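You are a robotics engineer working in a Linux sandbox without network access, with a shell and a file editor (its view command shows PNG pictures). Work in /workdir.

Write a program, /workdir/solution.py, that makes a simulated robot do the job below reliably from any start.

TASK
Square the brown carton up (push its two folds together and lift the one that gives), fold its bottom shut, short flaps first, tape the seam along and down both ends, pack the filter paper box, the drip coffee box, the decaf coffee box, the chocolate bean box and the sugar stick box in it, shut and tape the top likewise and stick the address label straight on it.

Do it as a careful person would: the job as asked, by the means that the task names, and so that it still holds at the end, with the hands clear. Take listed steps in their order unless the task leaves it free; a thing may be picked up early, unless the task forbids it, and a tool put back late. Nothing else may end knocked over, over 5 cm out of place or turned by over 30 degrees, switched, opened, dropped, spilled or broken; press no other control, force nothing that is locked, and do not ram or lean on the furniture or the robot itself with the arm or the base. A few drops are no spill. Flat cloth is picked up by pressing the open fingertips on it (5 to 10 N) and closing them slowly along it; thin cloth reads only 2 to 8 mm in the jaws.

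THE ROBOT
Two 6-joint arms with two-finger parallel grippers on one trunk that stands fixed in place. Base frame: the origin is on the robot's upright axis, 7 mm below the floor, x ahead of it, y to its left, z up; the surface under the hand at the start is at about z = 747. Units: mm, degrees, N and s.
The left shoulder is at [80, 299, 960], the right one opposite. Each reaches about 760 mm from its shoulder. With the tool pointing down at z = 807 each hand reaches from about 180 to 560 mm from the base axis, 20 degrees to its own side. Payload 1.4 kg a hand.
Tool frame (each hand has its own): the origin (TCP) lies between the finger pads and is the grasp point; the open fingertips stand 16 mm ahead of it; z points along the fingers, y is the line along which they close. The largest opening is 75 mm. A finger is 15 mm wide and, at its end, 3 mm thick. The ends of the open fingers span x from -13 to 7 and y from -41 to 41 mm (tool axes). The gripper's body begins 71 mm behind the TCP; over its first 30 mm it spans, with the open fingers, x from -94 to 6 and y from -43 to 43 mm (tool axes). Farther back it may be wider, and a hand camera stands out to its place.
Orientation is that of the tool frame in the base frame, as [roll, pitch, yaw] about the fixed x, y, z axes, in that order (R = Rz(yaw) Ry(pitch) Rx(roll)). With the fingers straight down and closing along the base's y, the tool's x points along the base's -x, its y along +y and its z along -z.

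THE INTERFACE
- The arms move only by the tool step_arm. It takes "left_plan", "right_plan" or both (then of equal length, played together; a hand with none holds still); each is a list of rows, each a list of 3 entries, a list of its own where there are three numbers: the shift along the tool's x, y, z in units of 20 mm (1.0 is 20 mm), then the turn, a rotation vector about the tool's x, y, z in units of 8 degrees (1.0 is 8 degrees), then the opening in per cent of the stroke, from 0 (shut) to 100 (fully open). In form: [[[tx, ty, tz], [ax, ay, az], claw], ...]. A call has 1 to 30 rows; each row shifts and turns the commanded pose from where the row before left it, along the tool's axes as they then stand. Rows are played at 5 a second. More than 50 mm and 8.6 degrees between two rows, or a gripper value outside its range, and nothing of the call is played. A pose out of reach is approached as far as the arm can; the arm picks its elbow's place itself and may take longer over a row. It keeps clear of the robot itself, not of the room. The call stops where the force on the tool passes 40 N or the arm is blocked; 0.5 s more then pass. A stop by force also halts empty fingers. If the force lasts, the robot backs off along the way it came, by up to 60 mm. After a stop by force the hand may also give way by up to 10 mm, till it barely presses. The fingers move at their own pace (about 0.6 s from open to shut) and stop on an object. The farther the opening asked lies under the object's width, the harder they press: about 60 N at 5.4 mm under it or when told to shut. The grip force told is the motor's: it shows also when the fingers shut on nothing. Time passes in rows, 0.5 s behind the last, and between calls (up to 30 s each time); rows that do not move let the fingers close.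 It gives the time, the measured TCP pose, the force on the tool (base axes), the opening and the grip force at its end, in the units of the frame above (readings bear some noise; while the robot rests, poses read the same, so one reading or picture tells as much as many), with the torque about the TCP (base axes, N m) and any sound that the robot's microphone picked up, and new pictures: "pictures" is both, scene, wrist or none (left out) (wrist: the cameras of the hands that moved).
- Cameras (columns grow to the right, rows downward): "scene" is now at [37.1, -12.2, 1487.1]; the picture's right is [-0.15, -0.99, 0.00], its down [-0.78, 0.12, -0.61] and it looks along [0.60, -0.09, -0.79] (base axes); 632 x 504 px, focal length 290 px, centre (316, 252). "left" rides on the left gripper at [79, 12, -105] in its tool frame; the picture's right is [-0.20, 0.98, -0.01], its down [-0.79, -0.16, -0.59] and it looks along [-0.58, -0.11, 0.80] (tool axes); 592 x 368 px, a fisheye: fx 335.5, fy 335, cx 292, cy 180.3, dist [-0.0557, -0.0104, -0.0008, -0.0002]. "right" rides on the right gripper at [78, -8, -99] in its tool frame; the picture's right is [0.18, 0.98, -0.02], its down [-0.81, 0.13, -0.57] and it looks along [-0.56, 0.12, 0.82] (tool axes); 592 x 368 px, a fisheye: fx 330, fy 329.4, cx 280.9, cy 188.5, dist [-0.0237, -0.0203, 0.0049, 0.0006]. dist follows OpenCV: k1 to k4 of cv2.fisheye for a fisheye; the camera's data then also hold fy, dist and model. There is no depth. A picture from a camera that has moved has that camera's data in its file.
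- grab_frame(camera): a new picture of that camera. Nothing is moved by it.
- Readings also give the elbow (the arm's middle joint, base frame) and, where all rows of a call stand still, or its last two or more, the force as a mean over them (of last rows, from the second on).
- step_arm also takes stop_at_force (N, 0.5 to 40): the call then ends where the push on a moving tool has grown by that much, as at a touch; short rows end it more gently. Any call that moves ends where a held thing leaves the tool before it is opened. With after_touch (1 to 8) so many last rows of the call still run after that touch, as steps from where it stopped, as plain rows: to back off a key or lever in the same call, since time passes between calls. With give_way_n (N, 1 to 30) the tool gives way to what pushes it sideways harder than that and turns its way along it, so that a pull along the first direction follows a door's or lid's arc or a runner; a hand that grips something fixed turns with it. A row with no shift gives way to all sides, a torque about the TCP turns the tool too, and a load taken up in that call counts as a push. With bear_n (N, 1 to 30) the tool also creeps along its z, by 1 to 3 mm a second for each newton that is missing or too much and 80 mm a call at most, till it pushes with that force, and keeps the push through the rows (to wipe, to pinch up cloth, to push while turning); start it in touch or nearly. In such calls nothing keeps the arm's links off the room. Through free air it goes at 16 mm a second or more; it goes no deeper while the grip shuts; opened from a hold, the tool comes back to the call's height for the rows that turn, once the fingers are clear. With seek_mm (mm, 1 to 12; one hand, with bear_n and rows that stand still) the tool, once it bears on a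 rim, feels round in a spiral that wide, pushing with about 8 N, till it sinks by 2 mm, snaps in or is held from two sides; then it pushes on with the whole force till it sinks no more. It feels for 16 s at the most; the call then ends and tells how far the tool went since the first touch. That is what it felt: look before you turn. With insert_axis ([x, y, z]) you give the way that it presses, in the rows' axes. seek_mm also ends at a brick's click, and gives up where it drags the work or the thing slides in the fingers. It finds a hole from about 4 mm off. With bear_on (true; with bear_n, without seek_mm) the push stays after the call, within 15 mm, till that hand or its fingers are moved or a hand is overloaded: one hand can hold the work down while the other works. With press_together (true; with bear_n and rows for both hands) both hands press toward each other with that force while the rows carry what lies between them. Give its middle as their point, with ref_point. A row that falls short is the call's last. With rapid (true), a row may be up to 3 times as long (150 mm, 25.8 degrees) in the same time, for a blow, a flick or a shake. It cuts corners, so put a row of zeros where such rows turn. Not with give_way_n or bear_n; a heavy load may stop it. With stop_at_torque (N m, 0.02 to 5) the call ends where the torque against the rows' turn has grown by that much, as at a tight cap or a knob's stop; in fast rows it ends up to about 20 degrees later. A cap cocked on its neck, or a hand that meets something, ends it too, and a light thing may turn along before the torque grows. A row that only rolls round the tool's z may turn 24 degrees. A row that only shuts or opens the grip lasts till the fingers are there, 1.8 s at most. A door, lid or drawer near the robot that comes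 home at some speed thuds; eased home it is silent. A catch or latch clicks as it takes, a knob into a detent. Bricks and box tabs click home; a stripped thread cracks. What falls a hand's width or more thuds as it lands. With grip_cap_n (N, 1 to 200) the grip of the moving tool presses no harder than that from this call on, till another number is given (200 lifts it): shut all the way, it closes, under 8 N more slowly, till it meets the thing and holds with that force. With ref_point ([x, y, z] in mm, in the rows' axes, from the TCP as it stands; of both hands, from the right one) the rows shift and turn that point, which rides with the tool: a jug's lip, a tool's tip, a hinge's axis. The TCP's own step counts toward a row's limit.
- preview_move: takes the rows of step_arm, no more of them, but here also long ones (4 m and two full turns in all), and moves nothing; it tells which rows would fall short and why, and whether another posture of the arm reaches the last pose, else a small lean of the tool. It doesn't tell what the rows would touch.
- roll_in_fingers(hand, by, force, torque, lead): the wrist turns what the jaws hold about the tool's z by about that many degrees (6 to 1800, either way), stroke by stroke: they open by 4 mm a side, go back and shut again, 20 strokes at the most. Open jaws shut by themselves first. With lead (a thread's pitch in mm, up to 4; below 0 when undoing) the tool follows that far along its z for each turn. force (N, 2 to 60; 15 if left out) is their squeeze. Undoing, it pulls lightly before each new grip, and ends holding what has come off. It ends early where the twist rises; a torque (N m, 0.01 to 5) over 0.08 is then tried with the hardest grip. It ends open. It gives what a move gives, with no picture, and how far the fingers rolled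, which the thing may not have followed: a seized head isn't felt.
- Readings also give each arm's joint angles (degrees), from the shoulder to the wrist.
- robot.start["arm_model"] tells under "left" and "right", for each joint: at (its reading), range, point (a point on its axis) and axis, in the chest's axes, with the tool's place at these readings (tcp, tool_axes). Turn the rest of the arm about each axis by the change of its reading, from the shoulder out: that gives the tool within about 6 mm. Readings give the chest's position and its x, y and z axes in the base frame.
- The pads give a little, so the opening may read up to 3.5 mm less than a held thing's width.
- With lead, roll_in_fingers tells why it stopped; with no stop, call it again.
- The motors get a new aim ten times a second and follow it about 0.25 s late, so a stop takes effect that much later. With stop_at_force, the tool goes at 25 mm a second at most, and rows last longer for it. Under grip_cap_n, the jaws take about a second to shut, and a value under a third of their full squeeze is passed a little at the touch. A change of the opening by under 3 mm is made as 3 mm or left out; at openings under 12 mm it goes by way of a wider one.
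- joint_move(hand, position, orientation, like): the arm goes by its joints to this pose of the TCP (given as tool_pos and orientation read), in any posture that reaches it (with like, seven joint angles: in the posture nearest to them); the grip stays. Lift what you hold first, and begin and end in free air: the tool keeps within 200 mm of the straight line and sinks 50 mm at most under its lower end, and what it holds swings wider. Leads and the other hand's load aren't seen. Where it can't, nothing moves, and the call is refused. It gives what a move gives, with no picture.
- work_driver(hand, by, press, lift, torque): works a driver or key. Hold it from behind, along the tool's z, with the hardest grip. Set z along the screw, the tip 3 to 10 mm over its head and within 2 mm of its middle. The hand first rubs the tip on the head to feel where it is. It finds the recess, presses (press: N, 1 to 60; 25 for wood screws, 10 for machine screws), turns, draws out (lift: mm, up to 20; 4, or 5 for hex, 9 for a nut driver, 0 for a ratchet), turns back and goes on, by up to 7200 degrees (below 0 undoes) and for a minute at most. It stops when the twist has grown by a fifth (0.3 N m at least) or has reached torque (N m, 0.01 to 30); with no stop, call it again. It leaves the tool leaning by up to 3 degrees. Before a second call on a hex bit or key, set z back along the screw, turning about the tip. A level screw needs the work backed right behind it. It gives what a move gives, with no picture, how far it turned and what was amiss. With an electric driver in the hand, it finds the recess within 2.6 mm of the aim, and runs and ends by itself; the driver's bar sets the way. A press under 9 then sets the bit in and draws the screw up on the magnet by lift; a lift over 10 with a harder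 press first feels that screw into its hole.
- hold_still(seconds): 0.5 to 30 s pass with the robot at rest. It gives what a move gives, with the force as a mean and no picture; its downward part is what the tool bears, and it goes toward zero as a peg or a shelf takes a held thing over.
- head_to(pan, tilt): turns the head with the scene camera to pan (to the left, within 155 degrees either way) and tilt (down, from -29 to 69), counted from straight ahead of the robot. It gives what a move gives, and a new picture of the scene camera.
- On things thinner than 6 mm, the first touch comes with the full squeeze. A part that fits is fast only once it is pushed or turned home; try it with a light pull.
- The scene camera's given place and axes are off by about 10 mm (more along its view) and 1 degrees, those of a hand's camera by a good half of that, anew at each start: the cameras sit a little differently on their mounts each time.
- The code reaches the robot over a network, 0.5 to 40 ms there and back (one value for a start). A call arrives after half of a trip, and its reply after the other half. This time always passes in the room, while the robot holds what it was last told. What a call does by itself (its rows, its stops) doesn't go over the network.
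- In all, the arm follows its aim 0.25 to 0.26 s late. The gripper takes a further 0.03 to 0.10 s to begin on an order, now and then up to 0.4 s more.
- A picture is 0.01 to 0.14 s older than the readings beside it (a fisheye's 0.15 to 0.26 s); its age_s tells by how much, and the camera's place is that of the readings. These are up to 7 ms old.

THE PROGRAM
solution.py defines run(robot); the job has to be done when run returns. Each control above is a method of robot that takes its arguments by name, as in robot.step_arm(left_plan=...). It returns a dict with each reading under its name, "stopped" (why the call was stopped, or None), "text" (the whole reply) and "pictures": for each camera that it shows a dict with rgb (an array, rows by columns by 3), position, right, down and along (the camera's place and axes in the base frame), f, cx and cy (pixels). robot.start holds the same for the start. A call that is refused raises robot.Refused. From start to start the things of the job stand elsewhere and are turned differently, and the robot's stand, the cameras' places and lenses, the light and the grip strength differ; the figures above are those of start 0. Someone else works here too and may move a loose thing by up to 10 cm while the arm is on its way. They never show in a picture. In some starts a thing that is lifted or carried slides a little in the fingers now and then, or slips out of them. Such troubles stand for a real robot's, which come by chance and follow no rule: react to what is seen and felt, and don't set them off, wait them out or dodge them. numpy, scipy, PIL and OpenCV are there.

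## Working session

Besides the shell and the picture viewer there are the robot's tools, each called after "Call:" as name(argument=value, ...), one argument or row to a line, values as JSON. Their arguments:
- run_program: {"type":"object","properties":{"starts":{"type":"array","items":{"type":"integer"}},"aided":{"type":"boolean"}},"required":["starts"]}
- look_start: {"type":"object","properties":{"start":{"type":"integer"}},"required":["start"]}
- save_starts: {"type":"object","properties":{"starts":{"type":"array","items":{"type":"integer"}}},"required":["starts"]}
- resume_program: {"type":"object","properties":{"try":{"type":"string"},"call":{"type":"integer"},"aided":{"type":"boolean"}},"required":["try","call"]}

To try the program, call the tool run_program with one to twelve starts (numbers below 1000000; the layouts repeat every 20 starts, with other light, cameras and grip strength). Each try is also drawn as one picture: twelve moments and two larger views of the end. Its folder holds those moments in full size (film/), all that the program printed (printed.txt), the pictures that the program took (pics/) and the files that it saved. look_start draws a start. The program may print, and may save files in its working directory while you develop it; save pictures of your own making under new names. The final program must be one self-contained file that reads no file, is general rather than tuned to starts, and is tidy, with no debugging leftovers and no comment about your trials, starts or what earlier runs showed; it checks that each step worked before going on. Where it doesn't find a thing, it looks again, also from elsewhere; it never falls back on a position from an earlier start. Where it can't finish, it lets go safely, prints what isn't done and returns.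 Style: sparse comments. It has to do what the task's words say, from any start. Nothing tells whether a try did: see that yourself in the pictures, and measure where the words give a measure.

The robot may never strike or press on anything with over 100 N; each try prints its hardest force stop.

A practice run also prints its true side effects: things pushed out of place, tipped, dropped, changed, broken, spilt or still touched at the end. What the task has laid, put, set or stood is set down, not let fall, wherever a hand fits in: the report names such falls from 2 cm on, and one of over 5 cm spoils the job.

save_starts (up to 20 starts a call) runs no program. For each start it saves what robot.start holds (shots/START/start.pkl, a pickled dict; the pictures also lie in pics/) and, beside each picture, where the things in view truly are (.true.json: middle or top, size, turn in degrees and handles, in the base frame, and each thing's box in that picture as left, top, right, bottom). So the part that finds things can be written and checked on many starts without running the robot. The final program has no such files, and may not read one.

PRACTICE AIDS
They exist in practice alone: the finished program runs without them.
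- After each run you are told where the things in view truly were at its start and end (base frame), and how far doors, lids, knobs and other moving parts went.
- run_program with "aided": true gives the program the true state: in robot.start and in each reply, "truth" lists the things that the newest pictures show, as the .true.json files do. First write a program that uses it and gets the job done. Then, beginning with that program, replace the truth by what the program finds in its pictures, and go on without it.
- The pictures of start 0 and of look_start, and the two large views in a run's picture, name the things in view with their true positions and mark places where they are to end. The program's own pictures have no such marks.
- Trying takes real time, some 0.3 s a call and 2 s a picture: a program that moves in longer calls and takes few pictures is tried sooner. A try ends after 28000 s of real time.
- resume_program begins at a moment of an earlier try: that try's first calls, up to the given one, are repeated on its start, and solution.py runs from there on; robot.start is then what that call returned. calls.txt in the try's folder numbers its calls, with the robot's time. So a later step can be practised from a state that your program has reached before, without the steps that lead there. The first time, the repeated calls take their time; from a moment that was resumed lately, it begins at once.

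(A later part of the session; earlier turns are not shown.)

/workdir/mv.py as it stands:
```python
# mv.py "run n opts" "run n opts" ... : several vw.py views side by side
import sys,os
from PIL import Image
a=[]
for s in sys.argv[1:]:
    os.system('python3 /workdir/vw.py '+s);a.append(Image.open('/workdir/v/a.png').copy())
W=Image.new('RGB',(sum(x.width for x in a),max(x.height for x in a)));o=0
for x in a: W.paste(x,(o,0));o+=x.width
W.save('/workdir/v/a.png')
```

```bash
cd /workdir && python3 mv.py "078_start10 301 c=460,130,860 z=2.2" "078_start10 373 c=460,130,860 z=1.6" "078_start10 384 c=400,0,860 z=1.0" "078_start16 240 c=460,130,860 z=2" "078_start16 284 c=460,130,860 z=2" "078_start16 330"; T=1 ./lg 078 16 4 4 | grep '^>a' | cut -c1-175 | tail -22; python3 vw.py 078_start16 from=280 | cut -c1-200
```

```text
>a10 x[0 0] lag[0 1] t=495 l[536 127 981] e[1 0 -2] F[5 0 0] o0 r[383 89 976] e[0 2 1] F[-4 -3 0] o70 C[386 102 864] y-80 t90 bbf=11 bw=92 fbf=9 lbf=9
>a20 x[-0.1 -0.1] lag[3 -2] t=496 l[525 127 977] e[-1 3 -4] F[6 1 0] o0 r[390 91 974] e[-3 3 2] F[-7 -2 2] o70 C[388 104 864] y-80 t90 bbf=20 bw=93 fb
>a30 x[0 -0.2] lag[3 3] t=497 l[521 127 976] e[4 3 -2] F[5 1 2] o0 r[399 94 970] e[-3 4 1] F[-7 -2 3] o70 C[388 104 864] y-80 t90 bbf=22 bw=93 fbf=25 
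>a40 x[0.1 0] lag[1 11] t=498 l[519 127 976] e[11 4 3] F[3 0 3] o0 r[408 95 964] e[-3 4 0] F[-6 -1 5] o70 C[387 104 864] y-80 t90 bbf=23 bw=93 fbf=39 
>a40 x[0 0.8] lag[1 9] t=500 l[518 126 975] e[10 4 2] F[7 1 5] o0 r[408 95 964] e[-3 4 0] F[-5 0 4] o70 C[387 104 864] y-80 t90 bbf=24 bw=93 fbf=39 lb
>a40 x[-0.1 1.6] lag[1 5] t=500 l[515 126 972] e[6 3 0] F[7 1 5] o0 r[408 95 964] e[-3 4 0] F[-7 -1 2] o70 C[386 104 864] y-80 t90 bbf=29 bw=93 fbf=39
>a50 x[-0.1 0.9] lag[1 8] t=502 l[512 124 967] e[11 3 1] F[4 1 5] o0 r[415 96 956] e[-3 5 -1] F[-6 -1 4] o70 C[386 104 864] y-80 t90 bbf=36 bw=93 fbf=
>a50 x[-0.2 1.5] lag[1 4] t=503 l[509 124 964] e[8 3 -2] F[4 1 5] o0 r[415 96 956] e[-3 5 -1] F[-5 -2 3] o70 C[386 104 864] y-80 t90 bbf=42 bw=93 fbf=
>a62 x[-0.2 0.9] lag[0 9] t=504 l[508 123 959] e[14 2 3] F[2 0 6] o0 r[427 92 948] e[2 0 1] F[-2 -2 5] o70 C[385 104 864] y-80 t90 bbf=47 bw=93 fbf=64
>a62 x[-0.4 1.6] lag[-1 5] t=505 l[505 122 956] e[11 2 0] F[4 1 7] o0 r[428 93 948] e[2 1 0] F[-3 -2 4] o70 C[384 104 864] y-80 t90 bbf=51 bw=93 fbf=6
>a75 x[-0.3 0.9] lag[-3 11] t=506 l[506 120 951] e[17 0 7] F[2 1 6] o0 r[433 94 936] e[2 0 -2] F[-2 -2 5] o70 C[381 103 864] y-80 t90 bbf=55 bw=93 fbf
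>a75 x[-0.8 1.8] lag[-2 9] t=507 l[506 120 949] e[17 0 5] F[3 0 7] o0 r[434 94 936] e[2 0 -2] F[-2 -1 4] o70 C[378 103 863] y-80 t90 bbf=55 bw=93 fbf=
>a75 x[-1 2.5] lag[-3 7] t=508 l[505 120 947] e[16 0 3] F[4 -1 7] o0 r[434 94 935] e[2 0 -2] F[0 0 5] o70 C[375 102 863] y-80 t90 bbf=53 bw=93 fbf=81 
>a75 x[-1 3.1] lag[-3 7] t=509 l[505 120 947] e[16 0 3] F[4 1 10] o0 r[434 94 935] e[2 0 -3] F[-1 -1 3] o70 C[375 102 863] y-80 t90 bbf=53 bw=93 fbf=8
284 287 300 304 317 318 320r 330l 331 341r 342 346 381r 382 392l 393 406 407 408 411 423 427 440 444 457 458 460r 471l 472 491 492 493 497 510 514 527 528 530r 542l 543 553r 554 559 566r 567
```

View /workdir/v/a.png

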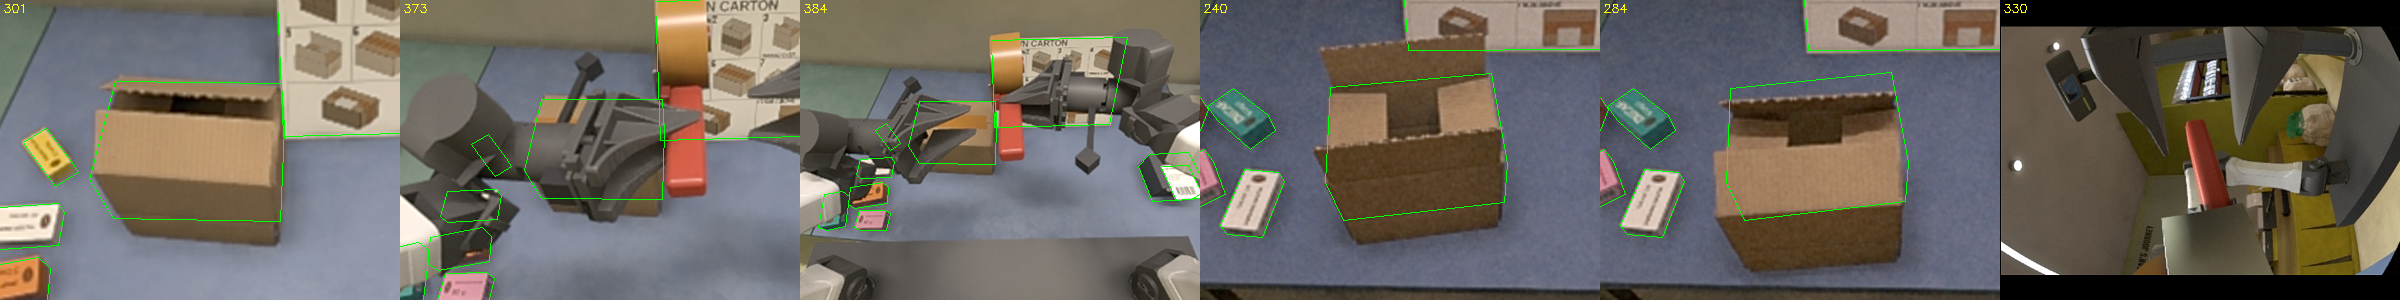

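```bash
cd /workdir && for r in 077 078; do for f in runs/${r}_start*/log.txt; do s=$(echo $f | sed 's/.*start//; s/.log.txt//'); grep '^long t=' $f | sed -E "s/.* l\[[^]]*\] (e\[[^]]*\]).* r\[[^]]*\] (e\[[^]]*\]).*t90/$s \1 \2/; s/(bw|lbf|rbf)=[-0-9]+ //g" | tr '\n' '|'; echo; done; done | cut -c1-200; echo; for f in runs/078_start*/log.txt; do s=$(echo $f | sed 's/.*start//; s/.log.txt//'); echo -n "$s: "; grep -E '^steady|snap|^held t|^> 126 -14|^wall' $f | awk '/^steady/{l=$3} /^held/{printf "L%s ",l; n=0} /snap/{printf "snap "} /^> 126/{if(!n++)printf "(%s %s) ",$4,$6} /^wall/{printf "wall "}'; echo; done
```

```text
1 e[7 0 1] e[2 0 2] bbf=91 fbf=90 |1 e[-6 3 -25] e[-30 -31 -69] bbf=90 fbf=90 ltf=86 rtf=62 |1 e[7 -3 1] e[1 -1 2] bbf=90 btf=90 fbf=90 ftf=90 rtf=90 |
10 e[5 0 1] e[1 0 2] bbf=91 fbf=91 |
12 e[3 0 -1] e[3 -1 2] bbf=91 fbf=91 |12 e[5 -4 -1] e[1 -1 2] bbf=90 btf=90 fbf=90 ftf=90 rtf=90 |
16 e[25 4 2] e[-1 -3 -3] bbf=28 btf=-3 fbf=90 |
18 e[6 0 0] e[-1 -2 1] bbf=91 fbf=91 |18 e[0 -3 0] e[4 3 1] bbf=90 btf=90 fbf=90 ftf=90 ltf=90 rtf=90 |
19 e[0 1 0] e[2 0 2] bbf=91 fbf=91 |
3 e[8 -1 2] e[0 -2 2] bbf=91 fbf=90 |3 e[8 -3 1] e[3 -3 1] bbf=90 btf=90 fbf=90 ftf=90 ltf=90 rtf=90 |
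4 e[5 0 1] e[3 1 2] bbf=91 fbf=90 |4 e[3 1 1] e[6 0 2] bbf=90 btf=90 fbf=90 ftf=90 ltf=90 rtf=90 |
5 e[0 1 0] e[1 0 1] bbf=91 fbf=91 |
6 e[3 1 -1] e[-1 -2 0] bbf=91 fbf=91 |6 e[1 2 0] e[0 0 1] bbf=90 btf=90 fbf=90 ftf=90 ltf=90 rtf=90 |
8 e[6 2 0] e[5 0 0] bbf=91 fbf=91 |8 e[7 4 1] e[14 -6 1] bbf=90 btf=90 fbf=90 ftf=90 ltf=90 rtf=90 |
9 e[2 4 0] e[0 2 1] bbf=91 fbf=90 |9 e[2 2 0] e[1 3 2] bbf=90 btf=90 fbf=90 ftf=90 rtf=90 |

1: L95 (-10 -6) wall snap L80 (-4 -5) wall snap 
10: L100 snap (-11 5) snap 
12: L100 (-9 -11) wall snap L85 (-7 -5) wall snap 
16: L100 
18: L95 (-1 -9) wall snap L85 (-7 -10) wall snap 
19: 
3: L85 (-11 -6) wall snap L70 snap (-7 -6) wall snap 
4: L90 (-10 -4) wall snap L75 (-7 0) wall snap 
5: L95 (-10 -7) wall snap 
6: L90 (-9 -7) wall snap L80 (-5 -3) wall snap 
8: L100 (-9 -10) wall snap L75 (-1 -4) wall snap 
9: L95 (-11 -5) wall snap L75 snap snap (-4 -8) wall snap 
```

```bash
cd /workdir && cat src/label.py; ./lg 078 6 10 10 | head -24; for s in 1 3 4 8 9 12 18; do ./lg 078 $s 10 10 | tail -n 3 | head -2; done
```

```text
# On the near flap and along the seam, as the instruction sheet shows.
LABEL_SPOT = pose((-24, 0, 0), rz(90))


def label_grip(bend, skew, flip, twist=0):
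    """The hand on the label's near edge, one finger above it and one below; the edge is bent up as the hand slopes."""
    R = rotv((twist, bend, 0)) @ rz(skew) @ axes((1, 0, 0), x=(0, math.copysign(1, flip), 0))
    return pose((10 - LABEL[0] / 2, -30 * math.sin(math.radians(skew)), 0), R) @ pose((0, 0, -9))


def peeling_way(label, bend, skew, flip, twist):
    marks = -31 * rz(skew)[:, 0], (0, 0, 0), (0, 0, bend / 9), (-3, 0, 25), (0, 0, 100)
    return [label @ pose(p) @ label_grip(bend, skew, flip, twist) for p in marks]


def laying_way(target, bend, skew, flip):
    """From above the lid down onto it, and the way off the label."""
    marks = (0, 0, 85), (18, 0, 68), (6, 0, 30), (0, 0, 5), 12 * UP - 35 * rz(skew / 2)[:, 0]
    return [target @ pose(p) @ label_grip(bend, skew, flip) for p in marks]


def laying_ease(cell, carton, bend, *style):
    balls, solids = hand_balls(12), cell.solids("carton")
    return min([20] + [ease("right", T, balls, solids) for T in laying_way(carton.rim @ LABEL_SPOT, bend, *style)]) - abs(bend - 28) / 5


def label_plan(cell, carton):
    balls, solids = hand_balls(24)[8:], Solids(cell.solids("feeder").blocks + cell.blocks["feeder"][:1])

    def score(v):
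        room = [ease("right", T, balls, solids) for T in peeling_way(cell.label, *v[:4])]
        strain = np.abs(v[:4] - (20, 0, 0, 0)) @ (0.1, 0.06, 0, 0.15) + 3 * max(math.hypot(v[0], v[3]) - 40, 0)
        return min(laying_ease(cell, carton, v[4], *v[1:3]) - 10, *room) - strain

    seeds = [(18, skew, flip, -skew / 4, 28) for skew in (-55, -25, 0, 30, 60) for flip in (-1, 1)]
    return search(score, (0, -70, -1, -25, 20), (40, 70, 1, 25, 50), 9.8, 200, seeds)


def swivel_carton(cell, after):
    """Turns the shut carton clockwise on the spot, with fingertips near opposite corners."""
    fist, solids, body = hand_balls(0), cell.solids("carton"), Solids([cell.carton.block])
    places = [blend(cell.carton.place, after.place, s) for s in np.linspace(0, 1, 7)]
    marks = [(places[0], 22, 0)] + [(P, 3, 1.5) for P in places] + [(places[-1], 22, 0)]

    def way(s, v):
        return [Goal(P @ tip((52 * s, s * (LONG / 2 + off), 80), slant(*v)), 0, -s * force * P[:3, 1]) for P, off, force in marks]

    def score(hand, v):
        goals = way(side(hand), v)
        return min(5 * body.room(moved(goals[1].T, fist[8:])), *(ease(hand, g.T, fist, solids) for g in goals[::2]))

    ways = {h: way(side(h), search(lambda v: score(h, v), (-180, 0, -180), (180, 65, 180), 20)[1]) for h in HANDS}
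    for h in HANDS:
        cell.travel(h, ways[h][0].T, 0)
    confirm_carton(cell)
    cell.settle(*HANDS)
    cell.move(ways, speed=40)
    show(cell, 'swivelled')
    set_carton(cell, after)
    cell.rest()


def take_label(cell):
    see_label(cell)
    value, v = label_plan(cell, see_carton(cell))
    turned = cell.carton.at(spot(cell, *SWIVELLING[:2], -50))
    if value < 3 and heading(cell.carton.place) > -45 and label_plan(cell, turned)[0] > value + 3:
        to_bench(cell, SWIVELLING, lambda: gap(cell.carton.place, turned.place)[0] < 20 or heading(cell.carton.place) < -25)
        swivel_carton(cell, cell.carton.at(spot(cell, *cell.carton.place[:2, 3], -50)))
        value, v = label_plan(cell, see_carton(cell))
    note('label plan', round(value), v)
    way, cell.label_style = peeling_way(cell.label, *v[:4]), v[1:3]
    cell.travel("right", way[0], 24)
    cell.settle("right")
    cell.move({"right": way[1:3]}, speed=30)
    cell.settle("right")
    cell.grip("right", 0, grip_cap_n=25)
    cell.taken_at = way[2]
    cell.hold("right", "label", np.array([[0, 0, 60, 60]]))
    cell.move({"right": way[3:]}, speed=30)
    snap(cell, 'off')


def label_offset(cell, expected, sag=0.01):
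    """How the label lies shifted and turned from where it is expected."""
    def outline(v):
        return [Block(expected @ pose((v[0] - 40, v[1], 0), rz(v[2]) @ ry(v[3])) @ pose((40, 0, 0)), LABEL).corners()]

    view = cell.look()
    v, quality, _ = match([(view, weighed(filled(view, blobs(coloured(view, "sheet"), 100)), hidden(cell, view)), outline)],
                          np.zeros(4), (25, 25, 25, sag))
    note('  held label', v, round(quality, 2))
    return pose((*v[:2], 0), rz(v[2])) if quality > 0.6 else None


def pinning_hand(cell, target, beside):
    """How the left hand stands to press on the label, clear of the right one."""
    balls, solids = hand_balls(0), cell.solids("carton")

    def score(v):
        stages = [{"left": Goal(tip(apply(target, (x, 0, z)), slant(*v)), push=-force * UP), "right": Goal(T)}
                  for T in beside for x, z, force in ((-15, 0, 9), (-15, 0, 0), (-15, 40, 0), (42, 40, 0))]
        room = [min(cell.apart(s, balls), ease("left", s["left"].T, balls, solids)) for s in stages]
        return min(20, *room) - v[1] / 10

    value, v = search(score, (-180, 0, -180), (30, 45, 180), 19, 200)
    note('pin', round(value), v)
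    return slant(*v)


def lay_label(cell, *style):
    bend = max(range(20, 51, 4), key=lambda bend: laying_ease(cell, cell.carton, bend, *style))
    cell.travel("right", laying_way(cell.carton.rim @ LABEL_SPOT, bend, *style)[0], speed=120)
    cell.settle("right")
    slip = label_offset(cell, cell.at("right") @ inv(label_grip(-9, *style)), 10)
    snap(cell, 'over')
    if slip is None:
        cell.hold("right")
        raise Trouble("the label is not seen in the hand")
    target, slip[0, 3] = see_carton(cell).rim @ LABEL_SPOT, 0
    way = laying_way(target @ inv(slip), bend, *style)
    pinning = pinning_hand(cell, target, way[3:])

    def left(x, z=0, force=0):
        return Goal(tip(apply(target, (x, 0, z)), pinning), 0, -force * UP)

    cell.go("right", way[1], speed=40)
    cell.settle("right")
    cell.move({"right": way[2:4]}, speed=30)
    cell.settle("right", within=2)
    snap(cell, 'laid')
    cell.hold("right")
    cell.label_laid = True
    try:
        cell.travel("left", left(30, 40).T, 0)
        cell.move({"left": [left(x, *a) for x in (35, 12, -12) for a in ((12,), (0,), (0, 9), (0, 9), (0,), (12,))][:-2]}, speed=40, dwell=2)
        snap(cell, 'pinned')
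    finally:
        cell.grip("right", 12)
        cell.go("right", way[4], speed=20)
    snap(cell, 'away')
    cell.move({"left": [left(-12), left(-12, 12), left(30, 40)]}, speed=40)
    cell.rest()


def label_on_lid(cell):
    found = label_offset(cell, see_carton(cell).rim @ LABEL_SPOT)
    if found is None:
        raise Trouble("the label is not seen on the carton")
    return found


def rub_label(cell):
    place = label_on_lid(cell)
    target = cell.carton.rim @ LABEL_SPOT @ place

    def dab(x, z=0, force=0):
        return Goal(target @ tip((x, 0, z), slant(-100, 12, 180 * (heading(target) > 65))), 44, -force * UP)

    cell.travel("left", dab(0, 20).T, 44)
    cell.move({"left": [dab(x, *a) for x in (0, 20, 39, -20, -39) for a in ((12,), (0,), (0, 9), (0, 9), (0,), (12,))]}, speed=50)
    cell.rest()
    snap(cell, 'done')


def stick_label(cell):
    if not cell.label_laid:
        if not cell.holding["right"]:
            take_label(cell)
        lay_label(cell, *cell.label_style)
    rub_label(cell)
    if abs(heading(label_on_lid(cell))) > 8:
        raise Trouble("the label does not lie straight on the carton")
STEP 10 stick the label on call 764 t 1461 10:02 cpu 144
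carton@766 3 [487 99] -5 off [0 0] 0 shear 0 [90 90] err [2 2] 0
label plan 0 [7.1 -68.5 0.5 11.7 40.7]
off 779 [0 1 0] [-1 1 -1] 0.5 {'centre': [320.0, -436.0, 899.0], 'yaw': -121.0, 'tilt': 29, 'foot_top_z': [874.0, 924.0]}
 held label [-31.6 -43.5 40.6 -4.8] 0.9
over 785 [-1 0 -1] [-1 -1 1] 0.5 {'centre': [460.0, 88.0, 901.0], 'yaw': -12.0, 'tilt': 49, 'foot_top_z': [862.0, 940.0]}
carton@786 3 [486 97] -6 off [-1 -2] -1 shear 0 [90 90] err [1 0] -1
pin 14 [-50.9 29 85.8]
TROUBLE the right hand cannot reach [389 141 919] stick_label:2377 lay_label:2334 go:383 move:366
 held label [-35 -42.1 40.7 -6.2] 0.91
over 790 [1 0 0] [0 0 -1] 0.5 {'centre': [460.0, 86.0, 901.0], 'yaw': -13.0, 'tilt': 49, 'foot_top_z': [862.0, 940.0]}
carton@791 3 [486 98] -6 off [0 0] 0 shear 0 [90 90] err [1 0] -1
pin 14 [-33.8 23.6 74]
TROUBLE the right hand cannot reach [390 140 919] stick_label:2377 lay_label:2334 go:383 move:366
 held label [-37.6 -37.8 39.7 -8.2] 0.88
over 795 [0 0 0] [0 2 0] 0.5 {'centre': [460.0, 87.0, 902.0], 'yaw': -13.0, 'tilt': 48, 'foot_top_z': [863.0, 941.0]}
carton@796 3 [486 98] -6 off [0 0] 0 shear 0 [90 90] err [1 0] -1
pin 18 [-34.9 19.6 72.4]
TROUBLE the right hand cannot reach [392 135 919] stick_label:2377 lay_label:2334 go:383 move:366
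 held label [-35.7 -39.1 38.9 -7.1] 0.88
over 800 [0 0 0] [0 1 1] 0.5 {'centre': [460.0, 87.0, 902.0], 'yaw': -13.0, 'tilt': 48, 'foot_top_z': [863.0, 941.0]}
carton@801 3 [486 98] -6 off [0 0] 0 shear 0 [90 90] err [1 0] -1
pin 18 [-37.6 18.7 77.3]
TROUBLE the right hand cannot reach [391 135 919] stick_label:2377 lay_label:2334 go:383 move:366
done 907 [-1 -3 -3] [2 -1 1] 12.1 {'centre': [427.0, 129.0, 845.0], 'yaw': -41.0, 'tilt': 0, 'foot_top_z': [844.0, 845.0]}
carton@908 3 [443 118] -46 off [1 0] 0 shear 0 [90 90] err [6 0] -1
done 884 [-3 -1 -1] [0 -1 0] 12.2 {'centre': [463.0, 103.0, 839.0], 'yaw': -5.0, 'tilt': 0, 'foot_top_z': [838.0, 840.0]}
carton@885 3 [487 95] -5 off [0 0] 0 shear 0 [90 90] err [-1 0] -1
done 812 [1 -2 -1] [1 -2 0] 12.1 {'centre': [424.0, 124.0, 836.0], 'yaw': -40.0, 'tilt': 0, 'foot_top_z': [835.0, 836.0]}
carton@813 3 [440 116] -45 off [0 -1] 0 shear 0 [90 90] err [4 3] -1
done 904 [11 -6 5] [0 -1 -1] 12.3 {'centre': [466.0, 95.0, 839.0], 'yaw': -9.0, 'tilt': 0, 'foot_top_z': [839.0, 840.0]}
carton@905 3 [486 93] -6 off [0 1] 0 shear 0 [90 90] err [1 2] -1
done 753 [1 0 4] [1 -2 1] 12.1 {'centre': [469.0, 104.0, 851.0], 'yaw': -6.0, 'tilt': 0, 'foot_top_z': [850.0, 851.0]}
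carton@754 3 [493 94] -5 off [0 1] 0 shear 0 [90 90] err [0 0] -1
done 842 [-2 -1 -1] [0 0 0] 12.4 {'centre': [434.0, 122.0, 847.0], 'yaw': -49.0, 'tilt': 0, 'foot_top_z': [846.0, 847.0]}
carton@843 3 [439 112] -50 off [0 0] 0 shear 0 [90 90] err [3 1] 0
done 871 [1 0 2] [0 1 -1] 12.3 {'centre': [427.0, 141.0, 838.0], 'yaw': -47.0, 'tilt': 0, 'foot_top_z': [838.0, 838.0]}
carton@872 3 [446 121] -52 off [0 0] 0 shear 0 [90 90] err [7 2] -2
```

```bash
cd /workdir && for s in 1 3 4 8 9 12 18; do echo -n "$s: "; W=200 ./lg 078 $s 10 10 | sed -n '/label plan/,$p' | sed -E "s/^(off|over|laid|pinned|away|done) [0-9]+ (\[[^]]*\]).*'yaw': ([-0-9]+).0, 'tilt': ([0-9]+).*/\1 y\3 t\4/; s/^carton@[0-9]+ 3 \[[^]]*\] ([-0-9]+) .*err \[[^]]*\] ([-0-9]+).*/C\1 e\2/; s/label //" | grep -vE '^(pin |STEP)' | tr '\n' '|'; echo; done; python3 vw.py 078_start6 from=760; python3 vw.py 078_start4 from=780; python3 vw.py 078_start8 from=870
```

```text
1: plan 7 [21.4 44.8 0.3 0.4 28]|off y-80 t33| held [-14.2 8.9 -3.7 -4] 0.91|over y-41 t39|C-46 e-1|laid y-41 t11|pinned y-38 t8|away y-41 t0|C-46 e-1| held [-2.1 -11.4 5.9 0] 1.0|done y-41 t0|C-46 e-1| held [-2.8 -9.7 4.9 0] 1.0|
3: plan 10 [18 0 1 0 28]|off y-76 t28| held [1.9 0.9 0.9 -4.3] 0.98|over y-4 t38|C-5 e-1|laid y-5 t0|pinned y-5 t0|away y-5 t0|C-5 e-1| held [4.2 -0.6 -0.1 0] 1.0|done y-5 t0|C-5 e-1| held [4 -0.1 -0.3 0] 1.0|
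4: plan -5 [16 65.9 0.9 -22.6 32.3]|off y-71 t40| held [-12.7 4.5 0.1 -5.7] 0.91|over y-40 t38|C-47 e-1|laid y-42 t21|pinned y-43 t38|away y-40 t0|C-45 e-1| held [-4 -11.4 5.3 0] 1.0|done y-40 t0|C-45 e-1| held [-3.8 -11.6 5.3 0] 1.0|
8: plan 6 [33.1 -33.9 -0.5 3.5 28.1]|off y-115 t42| held [-2.8 4.6 2.4 -5.8] 0.97|over y-6 t37|C-6 e-2|laid y-9 t1|pinned y-9 t0|away y-9 t0|C-6 e-1| held [0.2 -2.8 -3.4 0] 1.0|done y-9 t0|C-6 e-1| held [-0.7 -2.1 -3.7 0] 1.0|
9: plan 10 [18 0 1 0 28]|off y-73 t28| held [2.1 -8.2 2.8 -4.1] 0.98|over y-5 t38|C-4 e0|laid y-6 t0|pinned y-7 t0|away y-6 t0|C-4 e0| held [8.5 1 -1.7 0] 1.0|done y-6 t0|C-5 e-1| held [7.4 1.4 -1.7 0] 1.0|
12: plan 7 [20 43 0.5 -0.1 28.1]|off y-106 t32| held [-16.6 8.2 -6.3 -5.6] 0.9|over y-45 t41|C-48 e0|laid y-43 t3|pinned y-41 t6|away y-49 t3|C-51 e-1| held [2.7 -14.2 1.9 0] 1.0|done y-49 t0|C-50 e0| held [2.5 -13.8 1.6 0] 1.0|
18: plan 7 [20.8 44.2 0.9 -0.1 28.1]|off y-88 t31| held [-1.6 1 -1.1 -3.6] 0.97|over y-51 t37|C-51 e-1|laid y-48 t11|pinned y-42 t13|away y-47 t0|C-52 e-2| held [0.3 -0.9 4.8 0] 1.0|done y-47 t0|C-52 e-2| held [-0.2 -1.2 4.8 0] 1.0|
763 764 765 766 778r 779 783 784r 785 786 788 789r 790 791 793 794r 795 796 798 799r 800 801
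780 781 790r 791 795r 796 799r 800 804 805 811r 812 813 814
870r 871 872 881r 882 886r 887 890r 891 896 897 903r 904 905 906
```

```bash
cd /workdir && python3 vw.py 078_start18 from=835; cat mv.py; python3 mv.py "078_start4 795" "078_start4 796 c=430,120,850 z=3 draw=0" "078_start4 799" "078_start4 800 c=430,120,850 z=3 draw=0" "078_start6 778" "078_start6 785 c=460,90,900 z=3 draw=0"
```

```text
837 838r 839 840 849r 850 854r 855 858r 859 863 864 870r 871 872 873
# mv.py "run n opts" "run n opts" ... : several vw.py views side by side
import sys,os
from PIL import Image
a=[]
for s in sys.argv[1:]:
    os.system('python3 /workdir/vw.py '+s);a.append(Image.open('/workdir/v/a.png').copy())
W=Image.new('RGB',(sum(x.width for x in a),max(x.height for x in a)));o=0
for x in a: W.paste(x,(o,0));o+=x.width
W.save('/workdir/v/a.png')
```

View /workdir/v/a.png

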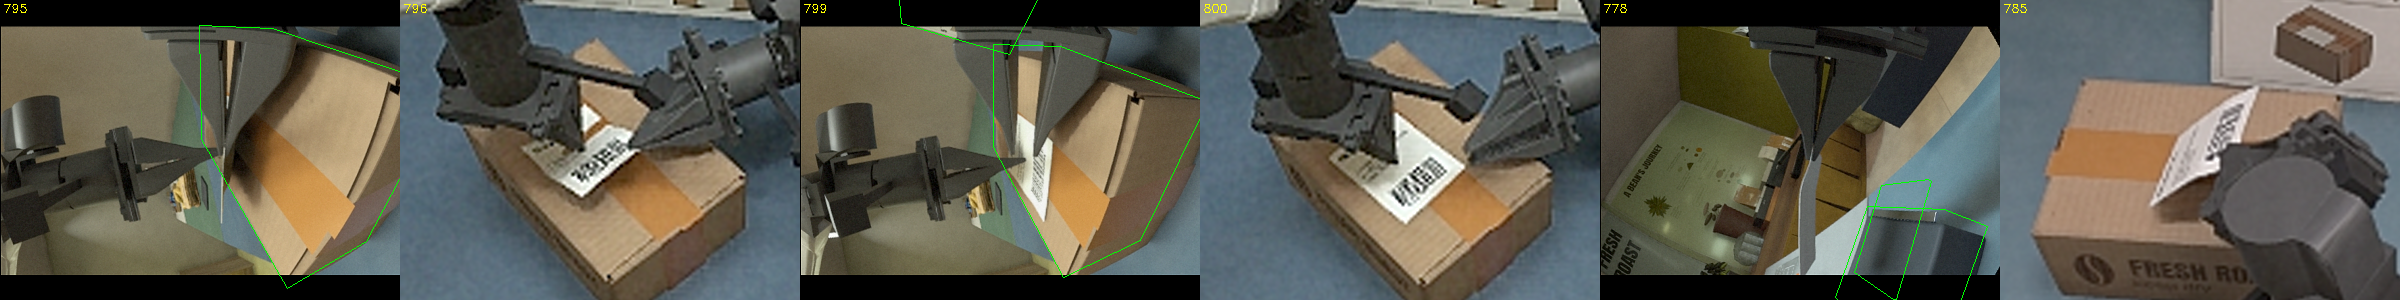

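```bash
cd /workdir && for s in 1 3 4 12 18; do echo -n "$s: "; W=200 ./lg 078 $s 10 10 | sed -n '/label plan/,$p' | sed -E "s/^(off|over|laid|pinned|away|done) [0-9]+ (\[[^]]*\]).*'centre': (\[[^]]*\]).*/\1 \2 \3/; s/\.0//g; s/,//g; s/^carton@[0-9]+ 3 (\[[^]]*\]) .*err (\[[^]]*\]).*/C\1 e\2/" | grep -vE '^(pin |STEP|label| held|done)' | head -6| tr '\n' '|'; echo; done; cat dev.py; sed -n 1,30p /tmp/t2.py; cat src/kin.py | sed -n 60,147p
```

```text
1: off [0 -1 -3] [360 -381 888]|over [0 0 0] [415 133 901]|C[444 117] e[8 0]|laid [1 0 10] [428 133 855]|pinned [2 0 10] [427 133 855]|away [4 0 5] [427 130 847]|
3: off [0 0 -2] [534 -367 886]|over [2 0 1] [462 96 897]|C[490 95] e[2 0]|laid [0 1 6] [464 105 846]|pinned [0 1 6] [463 105 846]|away [0 1 0] [463 103 839]|
4: off [3 -2 -2] [304 -340 871]|over [1 -1 2] [420 133 890]|C[445 121] e[8 2]|laid [3 0 24] [432 137 853]|pinned [3 -1 23] [431 134 852]|away [7 -1 14] [424 124 837]|
12: off [1 -2 2] [298 -481 893]|over [-4 -1 -5] [415 130 895]|C[442 116] e[7 0]|laid [2 1 8] [435 132 856]|pinned [2 1 8] [435 132 855]|away [4 1 4] [434 122 848]|
18: off [2 1 1] [329 -408 886]|over [2 2 7] [425 140 902]|C[447 120] e[10 0]|laid [0 4 12] [432 146 849]|pinned [0 4 11] [429 146 849]|away [9 3 7] [427 141 840]|
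import sys,pickle,json,glob,os
for f in open('/workdir/src/ORDER').read().split():
    exec(open(f'/workdir/src/{f}.py').read())
from PIL import Image
np.set_printoptions(precision=2,suppress=True,linewidth=200)
def load(png):
    d=json.load(open(png[:-4]+'.json'));d['rgb']=np.array(Image.open(png).convert('RGB'));return View(d)
def tile(ims,cols,out='/workdir/v/a.png'):
    h=max(i.shape[0] for i in ims);w=max(i.shape[1] for i in ims)
    cols=min(cols,len(ims))
    W=np.zeros((h*((len(ims)+cols-1)//cols),w*cols,3),np.uint8)
    for k,i in enumerate(ims):
        if i.ndim==2:i=np.dstack([i]*3)
        W[(k//cols)*h:(k//cols)*h+i.shape[0],(k%cols)*w:(k%cols)*w+i.shape[1]]=i
    Image.fromarray(W).save(out)

def note(*a): print(*a)
class FakeRobot:
    def __init__(s,n): s.start=pickle.load(open(f'/workdir/shots/{n}/start.pkl','rb'))
def load_views(f):
    out=[]
    for d in pickle.load(open(f,'rb')):
        v=View.__new__(View);v.__dict__.update(d);out.append(v)
    return out
def true_things(s):
    return {t['name']:t for c in ('scene','left','right') for t in json.load(open(f'/workdir/shots/{s}/pics/000_{c}.true.json'))['things']}

def ortho(v,F,xr,yr,z,s=3,grid=20):
    X,Y=np.meshgrid(np.arange(xr[0],xr[1],1/s),np.arange(yr[1],yr[0],-1/s))
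    P=apply(F,np.dstack([X,Y,np.full_like(X,z)]))
    uv=v.project(P).astype(np.float32)
    im=cv2.remap(v.rgb,uv[...,0],uv[...,1],cv2.INTER_CUBIC)
    im=(255*(im/255.)**0.7).astype(np.uint8)
    if grid:
        for x in range(-(-xr[0]//grid)*grid,xr[1],grid):
            cv2.putText(im,str(x),(int((x-xr[0])*s)-10,10),0,0.35,(255,255,0))
            for y in range(-(-yr[0]//grid)*grid,yr[1],grid):
                cv2.circle(im,(int((x-xr[0])*s),int((yr[1]-y)*s)),1,(0,255,0),-1)
                cv2.putText(im,str(y),(0,int((yr[1]-y)*s)+4),0,0.35,(255,255,0))
    return im
def use_cal(s):
    d=pickle.load(open(f'/workdir/cal/{s}.pkl','rb'))
    for h in HANDS: ZERO[h],_,FOOTING[h]=d[h]
    return d
def layout(s,boxes=True):
    K=json.load(open(f'/workdir/cal/{s}_truth.json'))
    if isinstance(K,list): K={t['name']:t for t in K}
    K={**true_things(s),**K}
    tp=lambda n:pose(K[n]['centre'],rz(K[n]['yaw']))
    c=Cell.__new__(Cell);c.table=min(t['foot_top_z'][0] for n,t in K.items() if n.endswith('box'))
    c.blocks={'trunk':TRUNK,'table':[Block(pose((600,0,c.table-50)),(1400,3000,100))]}
    for n,t in K.items():
        if n.endswith('box') and boxes: c.blocks[n]=[Block(tp(n),t['size'])]
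    c.gun_home=tp('red tape gun');c.blocks['gun']=gun_blocks(c.gun_home)
    c.blocks['feeder']=[Block(tp('address label')@pose((0,20,-37)),(120,145,75))]
    k=K['brown carton inside'];c.flat=pose((*k['top'][:2],c.table),rz(k['yaw']+90))@pose((44.5,0,0))
    if boxes: c.blocks['carton']=[Block(c.flat@pose((0,-75,6)),(253,372,12))]
    c.K=K;return c
def from_ck(name):
    """name like 063_start0/ck_s3 ; gives the cell (and .view if it is a picture)"""
    os.environ['DRY']=os.environ['KEEP']='1';d=os.getcwd();os.chdir('/tmp/dry_start0')
    if 'back_' not in globals(): exec(open('/workdir/exp/common.py').read().replace("LOG=open('log.txt','w')","LOG=sys.stdout"),globals())
    os.chdir(d)
    if not name: return
    class F(FakeRobot):
        r={}
        def put(s,*a):pass
    c,x=resumed(F(0),(name if name[0]=='/' else '/workdir/runs/'+name)+'.pkl')
    if 'view' in x: c.view=x['view'];c.view.rgb=cv2.imdecode(x['png'],1);c.view.white=c.white[c.view.camera]
    return c
def why(c,h,T,balls,skip=()):
    q,m=solve_arm(h,T);B=arm_balls(h,q,balls);W=arm_balls(h,q,balls,True)
    g={n:Solids(bl).gaps(B) for n,bl in c.blocks.items() if n not in skip}
    n=min(g,key=lambda n:g[n].min());i=g[n].argmin()
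    print(q.round(),round(m),n,round(g[n].min()),i,(B[i]-(0,0,c.table,0)).round(),T[:3,2].round(2),'self',round(Solids([],W[-6:]).room(W[:len(balls)])))
IMS=[]
def spy(size=260,only=None):
    """draw every match() into IMS"""
    global match
    M=match
    def match(layers,*a):
        out=M(layers,*a);v=out[0]
        view,w,shape=layers[-1];P=view.project(np.vstack(shape(v)));c=(P.max(0)+P.min(0))/2;r=np.ptp(P,axis=0).max()*0.72;k=size/(2*r)
        A=np.array([[k,0,(r-c[0])*k],[0,k,(r-c[1])*k]])
        for im,sh in [((255*(view.rgb/255.)**0.7).astype(np.uint8),shape)]+[(np.dstack([(w*100+128).astype(np.uint8)]*3),sh) for _,w,sh in layers][:only]:
            im=cv2.warpAffine(im,A,(size,size),flags=cv2.INTER_NEAREST)
            for p in sh(v): cv2.polylines(im,[cv2.convexHull(((view.project(p)-c+r)*k).round().astype(np.int32))],True,(0,255,0))
            IMS.append(im)
        return out
def vnote(*a): print(*a)
exec(open('/workdir/dev.py').read())
from_ck('')
def cellof(s):
    use_cal(s)
    c=Cell.__new__(Cell);c.__dict__.update(back_(pickle.load(open('/workdir/cal/%d_seen.pkl'%s,'rb'))))
    c.blocks={k:v for k,v in c.blocks.items() if k not in BOXES};c.blocks['trunk']=TRUNK
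    set_carton(c,Carton(spot(c,*BENCH),3,[[90,90],[90,90]]));return c
for s in (0,1,4,6,8,9,10,12,13,18):
  cell=cellof(s)
  for hand in HANDS:
    balls, others = hand_balls(24), cell.solids("carton")
    solids, target = Solids(cell.solids("feeder").blocks + cell.blocks["feeder"][:1]), cell.carton.rim @ pose(LABEL_SPOT)
    def parts(v):
        taking, laying = label_grip(v[0], *v[2:]), label_grip(*v[1:])
        a = [ease(hand, cell.label @ pose(p) @ taking, balls[8:], solids) for p in ((0, 0, 0), (-22, 0, 0), (-10, 0, 100))]
        b = [ease(hand, target @ pose(p) @ laying, balls, others) - 10 for p in ((0, 0, 0), (18, 0, 90), (-35, 0, 10))]
        return a,b
    def score(v):
        a,b=parts(v)
        return min([10] + a+b) - abs(v[0] - 20) / 10 - abs(v[1] - 28) / 5 - abs(v[2]) / 15
    value, v = search(score, (5, 20, -85, -1), (45, 50, 85, 1), 9.8, 300)
    a,b=parts(v)
    print(s,hand,round(value),v.round(),np.round(a),np.round(b))
        y = unit(y - z * np.dot(y, z))
    return np.column_stack([np.cross(y, z), y, z])


def blend(A, B, s):
    return pose(A[:3, 3] + s * (B[:3, 3] - A[:3, 3]), A[:3, :3] @ rotv(s * logr(A[:3, :3].T @ B[:3, :3])))


def wrap(a, period=360.0):
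    return (a + period / 2) % period - period / 2


UPPER, FORE, FORE_BEND, WRIST, REACH, OFFSET = 264.0, 252.2, 13.76, 74.0, 166.3, 44.0
LIMITS = np.array([[-148, 173], [-88, 118], [2, 175], [-88, 88], [2, 178], [-118, 118]], float)
# Filled in by the calibration: how each arm's foot and joints lie off their readings.
FOOTING = {hand: np.eye(4) for hand in HANDS}
ZERO = {hand: np.zeros(6) for hand in HANDS}


def side(hand):
    return 1.0 if hand == "left" else -1.0


def other(hand):
    return "right" if hand == "left" else "left"


def rx(deg):
    c, s = math.cos(math.radians(deg)), math.sin(math.radians(deg))
    return np.array([[1, 0, 0], [0, c, -s], [0, s, c]])


def ry(deg):
    c, s = math.cos(math.radians(deg)), math.sin(math.radians(deg))
    return np.array([[c, 0, s], [0, 1, 0], [-s, 0, c]])


def rz(deg):
    c, s = math.cos(math.radians(deg)), math.sin(math.radians(deg))
    return np.array([[c, -s, 0], [s, c, 0], [0, 0, 1]])


def foot(hand):
    return vec(60, 300 * side(hand), 960)


def chain(hand, q):
    """Shoulder, elbow, wrist, knuckle and tool pose at these joint angles."""
    s = side(hand)
    R = FOOTING[hand][:3, :3] @ rz(-s * q[0])
    shoulder = apply(FOOTING[hand], foot(hand)) + 20 * R[:, 0]
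    elbow = shoulder + UPPER * (R @ ry(q[1]))[:, 2]
    wrist = elbow + FORE * (R @ ry(q[1] + q[2] - FORE_BEND))[:, 2]
    R = R @ ry(q[1] + q[2] + q[3])
    knuckle = wrist + WRIST * R[:, 2]
    R = R @ rx(-s * (q[4] - 90)) @ rz(-s * q[5])
    return shoulder, elbow, wrist, knuckle, pose(knuckle + R @ vec(OFFSET, 0, REACH), R)


def solve_arm(hand, T):
    s, F = side(hand), FOOTING[hand]
    R = F[:3, :3].T @ T[:3, :3]
    k = (T[:3, 3] - F[:3, 3]) @ F[:3, :3] - R @ vec(OFFSET, 0, REACH) - foot(hand)
    turn = math.atan2(k[1], k[0])
    c, n = math.cos(turn), math.sin(turn)
    L = np.array([[c, n, 0], [-n, c, 0], [0, 0, 1]]) @ R
    swing = -math.asin(max(-1.0, min(1.0, L[1, 2])))
    pitch = math.atan2(L[0, 2], L[2, 2]) % (2 * math.pi)
    roll = math.atan2(L[1, 0], L[1, 1])
    r = math.hypot(k[0], k[1]) - 20 - WRIST * math.sin(pitch)
    h = k[2] - WRIST * math.cos(pitch)
    d = math.hypot(r, h)
    cos_bend = (d * d - UPPER ** 2 - FORE ** 2) / (2 * UPPER * FORE)
    bend = math.acos(max(-1.0, min(1.0, cos_bend)))
    lean = math.atan2(r, h) - math.atan2(FORE * math.sin(bend), UPPER + FORE * math.cos(bend))
    q = np.degrees([-s * turn, lean, bend, pitch - lean - bend, -s * swing, -s * roll])
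    q += (0, 0, FORE_BEND, -FORE_BEND, 90, 0)
    read = q - ZERO[hand]
    return q, min((read - LIMITS[:, 0]).min(), (LIMITS[:, 1] - read).min(), (UPPER + FORE - 4 - d) / 2)


def jacobian(hand, q):
    s = side(hand)
    shoulder, elbow, wrist, knuckle, T = chain(hand, q)
    R = rz(-s * q[0]) @ ry(q[1] + q[2] + q[3])
    spin = np.array([-s * UP, R[:, 1], R[:, 1], R[:, 1], -s * R[:, 0], -s * T[:3, 2]])
    points = np.array([shoulder, shoulder, elbow, wrist, knuckle, knuckle])
    return np.vstack([np.cross(spin, T[:3, 3] - points).T / 1000, spin.T])
```

```bash
cd /workdir && for s in 1 3 8 10 18; do echo -n "$s: "; grep -E '^>a|^near|^out' runs/078_start$s/log.txt | sed -E 's/ +/ /g; s/^>a([0-9]+) x\[[^]]*\] lag\[[^]]*\] t=[0-9]+ l\[[^]]*\] e\[([-0-9]+) [-0-9]+ ([-0-9]+)\].* r\[[^]]*\] e\[([-0-9]+) [-0-9]+ ([-0-9]+)\].*C\[([0-9]+).*/\1:\2,\3\/\4,\5c\6/; s/^(near|out|near50) .* r\[[^]]*\] (e\[[^]]*\]).*(C\[[^]]*\] y[-0-9]+).*/\1 \2 \3/' | tr '\n' ' '; echo; done; ./lg 078 1 8 8 | cut -c1-200 | head -12
```

```text
1: 10:1,-2/-2,-1c382 20:1,-3/-4,0c386 30:7,-1/-3,0c386 40:12,2/-3,0c386 40:9,1/-3,0c386 40:6,-1/-3,0c386 50:8,1/-3,0c386 62:7,-2/-3,1c386 75:3,-2/1,1c386 10:50,30/6,-2c548 20:50,30/8,-4c548 32:19,-12/-3,-20c552 42:15,-16/-12,-30c559 50:15,-16/-16,-25c560 near50 e[-16 -7 -25] C[560 119 792] y-86 out e[-4 -9 -25] C[576 120 792] y-85 near e[-40 -37 -76] C[586 119 792] y-86 10:-22,-11/-40,-76c586 20:-28,-13/-40,-76c586 32:-34,-15/-40,-76c586 45:-32,-23/-40,-76c586 60:-26,-24/-40,-76c586 75:-15,-20/-40,-76c586 10:-5,-16/-1,1c539 20:-5,-16/-3,1c539 32:-5,-16/-2,1c540 42:-5,-16/-1,0c540 50:-5,-16/-1,-1c540 near50 e[-1 1 -1] C[540 124 792] y-87 out e[-1 1 0] C[540 125 792] y-87 near e[0 -2 0] C[548 122 792] y-88 10:6,-1/0,0c548 20:4,-2/0,0c548 32:9,0/0,0c546 32:7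,-1/0,0c546 45:6,-2/0,0c546 60:7,-3/0,0c546 75:8,1/0,0c546 
3: 10:-1,-1/-3,-4c388 20:0,-2/-5,-4c393 30:7,0/-6,-2c393 40:11,4/-5,-2c393 40:7,1/-5,-2c393 50:5,-1/-5,-2c394 62:7,0/-2,0c394 75:9,3/0,2c393 10:-5,-15/0,1c537 20:-6,-15/-2,1c537 32:-6,-15/-1,0c537 42:-6,-15/0,-1c537 50:-5,-15/-2,-1c537 near50 e[-2 -1 -1] C[537 117 786] y-84 out e[-1 -1 -1] C[537 117 786] y-84 near e[1 -3 -1] C[546 115 786] y-85 10:5,0/1,-1c546 20:1,-2/1,-1c545 32:8,1/1,-1c544 32:7,0/1,-1c544 45:7,0/1,-1c544 60:6,-3/1,-1c544 75:8,1/1,-1c544 
8: 10:0,-2/-2,-3c383 20:1,-3/-4,-3c387 30:7,-1/-2,-3c388 40:13,3/-3,-3c387 40:8,1/-2,-4c387 40:4,-2/-3,-4c387 50:4,-2/-3,-4c387 62:6,1/3,-2c386 75:5,1/5,-3c386 10:-6,-17/4,-3c534 20:-5,-17/4,-4c535 32:-6,-17/4,-5c535 42:-6,-17/5,-8c535 50:-5,-17/10,0c535 near50 e[10 -2 0] C[535 116 787] y-82 out e[11 -2 2] C[535 116 787] y-82 near e[12 -6 -2] C[535 116 787] y-82 10:-1,0/12,-2c535 20:-1,-1/12,-2c535 32:5,2/12,-2c535 45:11,5/12,-2c535 45:0,-3/12,-2c535 60:3,-1/12,-2c535 75:10,4/12,-2c535 
10: 10:-2,-3/-3,-1c382 20:0,-3/-5,0c386 30:6,-2/-4,0c386 40:12,3/-5,1c386 40:8,1/-5,0c385 50:9,2/-4,-1c385 50:2,-4/-4,-1c385 62:5,-2/-1,-1c385 75:7,2/1,1c385 
18: 10:-2,-1/-3,1c380 20:0,-2/-4,1c383 30:5,0/-2,0c383 40:11,3/-3,0c383 40:8,1/-3,0c382 50:6,1/-4,0c382 62:7,0/-1,0c382 75:2,-4/1,0c381 10:-7,-17/0,2c534 20:-8,-17/-1,2c535 32:-8,-17/1,0c535 42:-8,-17/-2,1c535 50:-7,-18/-3,2c535 near50 e[-3 4 2] C[535 119 785] y-83 out e[-2 4 2] C[535 119 785] y-83 near e[1 2 -2] C[543 118 785] y-84 10:3,1/1,-2c543 20:2,-1/1,-2c543 32:5,1/1,-2c538 45:2,-1/1,-2c538 60:-3,-5/1,-2c538 75:-4,-3/1,-2c538 
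STEP 8 fold the top call 532 t 1025 09:52 cpu 122
carton@533 3 [464 130] -2 off [0 0] 0 shear 0 [3 5] err [3 3] -1
moved t=1043 l[433 238 832] e[-2 -4 -2] F[0 11 -2] o0 r[455 -17 834] e[-3 -2 0] F[0 -10 1] o0 C[534 117 792] y-84 t90 bw=88 lbf=90 rbf=90 
carton@548 3 [460 108] 5 off [-1 -7] 0 shear 0 [2 5] err [2 2] -1
short t=1082 l[445 175 836] e[-6 1 -10] F[-1 -1 3] o0 r[462 31 844] e[0 -10 -2] F[-2 -3 8] o0 C[536 115 792] y-84 t90 bbf=90 bw=88 ltf=112 rbf=90 rtf=
carton@561 3 [462 106] 4 off [2 -2] -1 shear 0 [59 2] err [2 2] -2
sole 19 [-3.7 0]
sole t=1115 l[540 63 885] e[52 4 32] F[3 1 16] o0 r[347 91 896] e[-2 -3 -5] F[0 1 0] o70 C[549 116 790] y-84 t76 bbf=90 bw=88 ftf=-7 ltf=65 rbf=90 rtf
near50 t=1122 l[502 71 837] e[15 12 -16] F[3 1 8] o0 r[396 91 861] e[-16 -7 -25] F[-9 -3 3] o70 C[560 119 792] y-86 t90 btf=9 bw=88 fbf=90 ltf=104 rbf
out t=1125 l[491 62 949] e[4 2 -2] F[-2 0 -1] o0 r[408 89 862] e[-4 -9 -25] F[-2 -1 1] o70 C[576 120 792] y-85 t90 bbf=90 bw=88 ltf=86 rbf=90 rtf=62 
near t=1135 l[560 120 905] e[1 -4 -3] F[2 1 1] o0 r[390 61 777] e[-40 -37 -76] F[0 0 0] o70 C[586 119 792] y-86 t90 bbf=90 bw=88 ltf=81 rbf=90 rtf=62 
long t=1150 l[476 123 832] e[-6 3 -25] F[-4 0 1] o0 r[399 68 784] e[-30 -31 -69] F[0 0 -1] o70 C[586 120 792] y-86 t90 bbf=90 bw=88 fbf=90 ltf=86 rbf=
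```

```bash
cd /workdir && grep -E '^(sole t|short t)' runs/078_start{1,3,8,9}/log.txt | sed -E 's/runs.078_start//; s/.log.txt//; s/ +/ /g; s/(bbf|bw|rbf|lbf|fbf)=[-0-9]+ //g' | grep tf= | cut -c1-170; grep -n 'grab_frame' runs/078_start1/calls.txt | awk -F: '$1>560 && $1<580' | cut -c1-80; ls runs/078_start1/pics | grep png | sed -n '150,153p'
```

```text
1:short t=1082 l[445 175 836] e[-6 1 -10] F[-1 -1 3] o0 r[462 31 844] e[0 -10 -2] F[-2 -3 8] o0 C[536 115 792] y-84 t90 ltf=112 rtf=105 
1:sole t=1115 l[540 63 885] e[52 4 32] F[3 1 16] o0 r[347 91 896] e[-2 -3 -5] F[0 1 0] o70 C[549 116 790] y-84 t76 ftf=-7 ltf=65 rtf=62 
1:short t=1230 l[443 179 833] e[-8 2 -13] F[-2 -1 2] o0 r[459 35 846] e[-3 -9 0] F[-2 -3 8] o0 C[539 124 792] y-87 t90 ltf=112 rtf=105 
1:sole t=1261 l[488 77 838] e[-3 6 -16] F[1 0 9] o0 r[350 112 899] e[-1 1 -2] F[0 0 -1] o70 C[539 124 792] y-87 t90 ltf=105 rtf=106 
3:short t=1196 l[445 175 829] e[-6 0 -10] F[0 -1 3] o0 r[462 38 835] e[-2 -4 -4] F[-1 0 4] o0 C[537 117 786] y-84 t90 ltf=111 rtf=105 
3:sole t=1226 l[487 65 832] e[-4 3 -14] F[0 1 10] o0 r[350 92 895] e[0 0 1] F[0 -1 0] o70 C[537 117 786] y-84 t90 ltf=103 rtf=106 
8:short t=1269 l[441 175 833] e[-7 3 -7] F[0 0 3] o0 r[475 31 837] e[10 -8 -3] F[-2 1 4] o0 C[534 116 787] y-82 t90 ltf=110 rtf=105 
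8:sole t=1302 l[487 69 831] e[-3 9 -17] F[0 -1 8] o0 r[350 86 898] e[1 2 4] F[0 0 0] o70 C[534 116 787] y-82 t90 ltf=105 rtf=106 
9:short t=1038 l[444 181 846] e[-7 3 -9] F[-2 0 2] o0 r[460 44 850] e[-2 -1 -5] F[-1 0 4] o0 C[537 118 798] y-85 t90 ltf=110 rtf=105 
9:sole t=1068 l[487 71 845] e[-4 7 -17] F[0 0 7] o0 r[349 98 908] e[0 1 -1] F[0 2 -1] o70 C[537 118 798] y-85 t90 ltf=102 rtf=106 
561:561 1095.4 s grab_frame
565:565 1109.0 s grab_frame
570:570 1115.4 s grab_frame
573:573 1117.9 s grab_frame
575:575 1119.0 s grab_frame
577:577 1120.2 s grab_frame
579:579 1121.4 s grab_frame
506_scene.png
508_scene.png
511_left.png
513_scene.png
```

```bash
cd /workdir && ls runs/078_start1/pics | grep -E '^5(6|7).*png' | tr '\n' ' '; python3 -c "
from PIL import Image
import glob
fs=[f'runs/078_start1/pics/{n}_scene.png' for n in (561,565,570)]
W=Image.new('RGB',(1320,400))
for i,f in enumerate(fs): W.paste(Image.open(f).crop((150,120,370,320)).resize((440,400),Image.BICUBIC),(440*i,0))
W.save('v/a.png')"
```

```text
561_scene.png 567_scene.png 570_scene.png 573_scene.png 576_scene.png Traceback (most recent call last):
  File "<string>", line 6, in <module>
    for i,f in enumerate(fs): W.paste(Image.open(f).crop((150,120,370,320)).resize((440,400),Image.BICUBIC),(440*i,0))
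                                      ~~~~~~~~~~^^^
    fp = builtins.open(filename, "rb")
FileNotFoundError: [Errno 2] No such file or directory: 'runs/078_start1/pics/565_scene.png'
```

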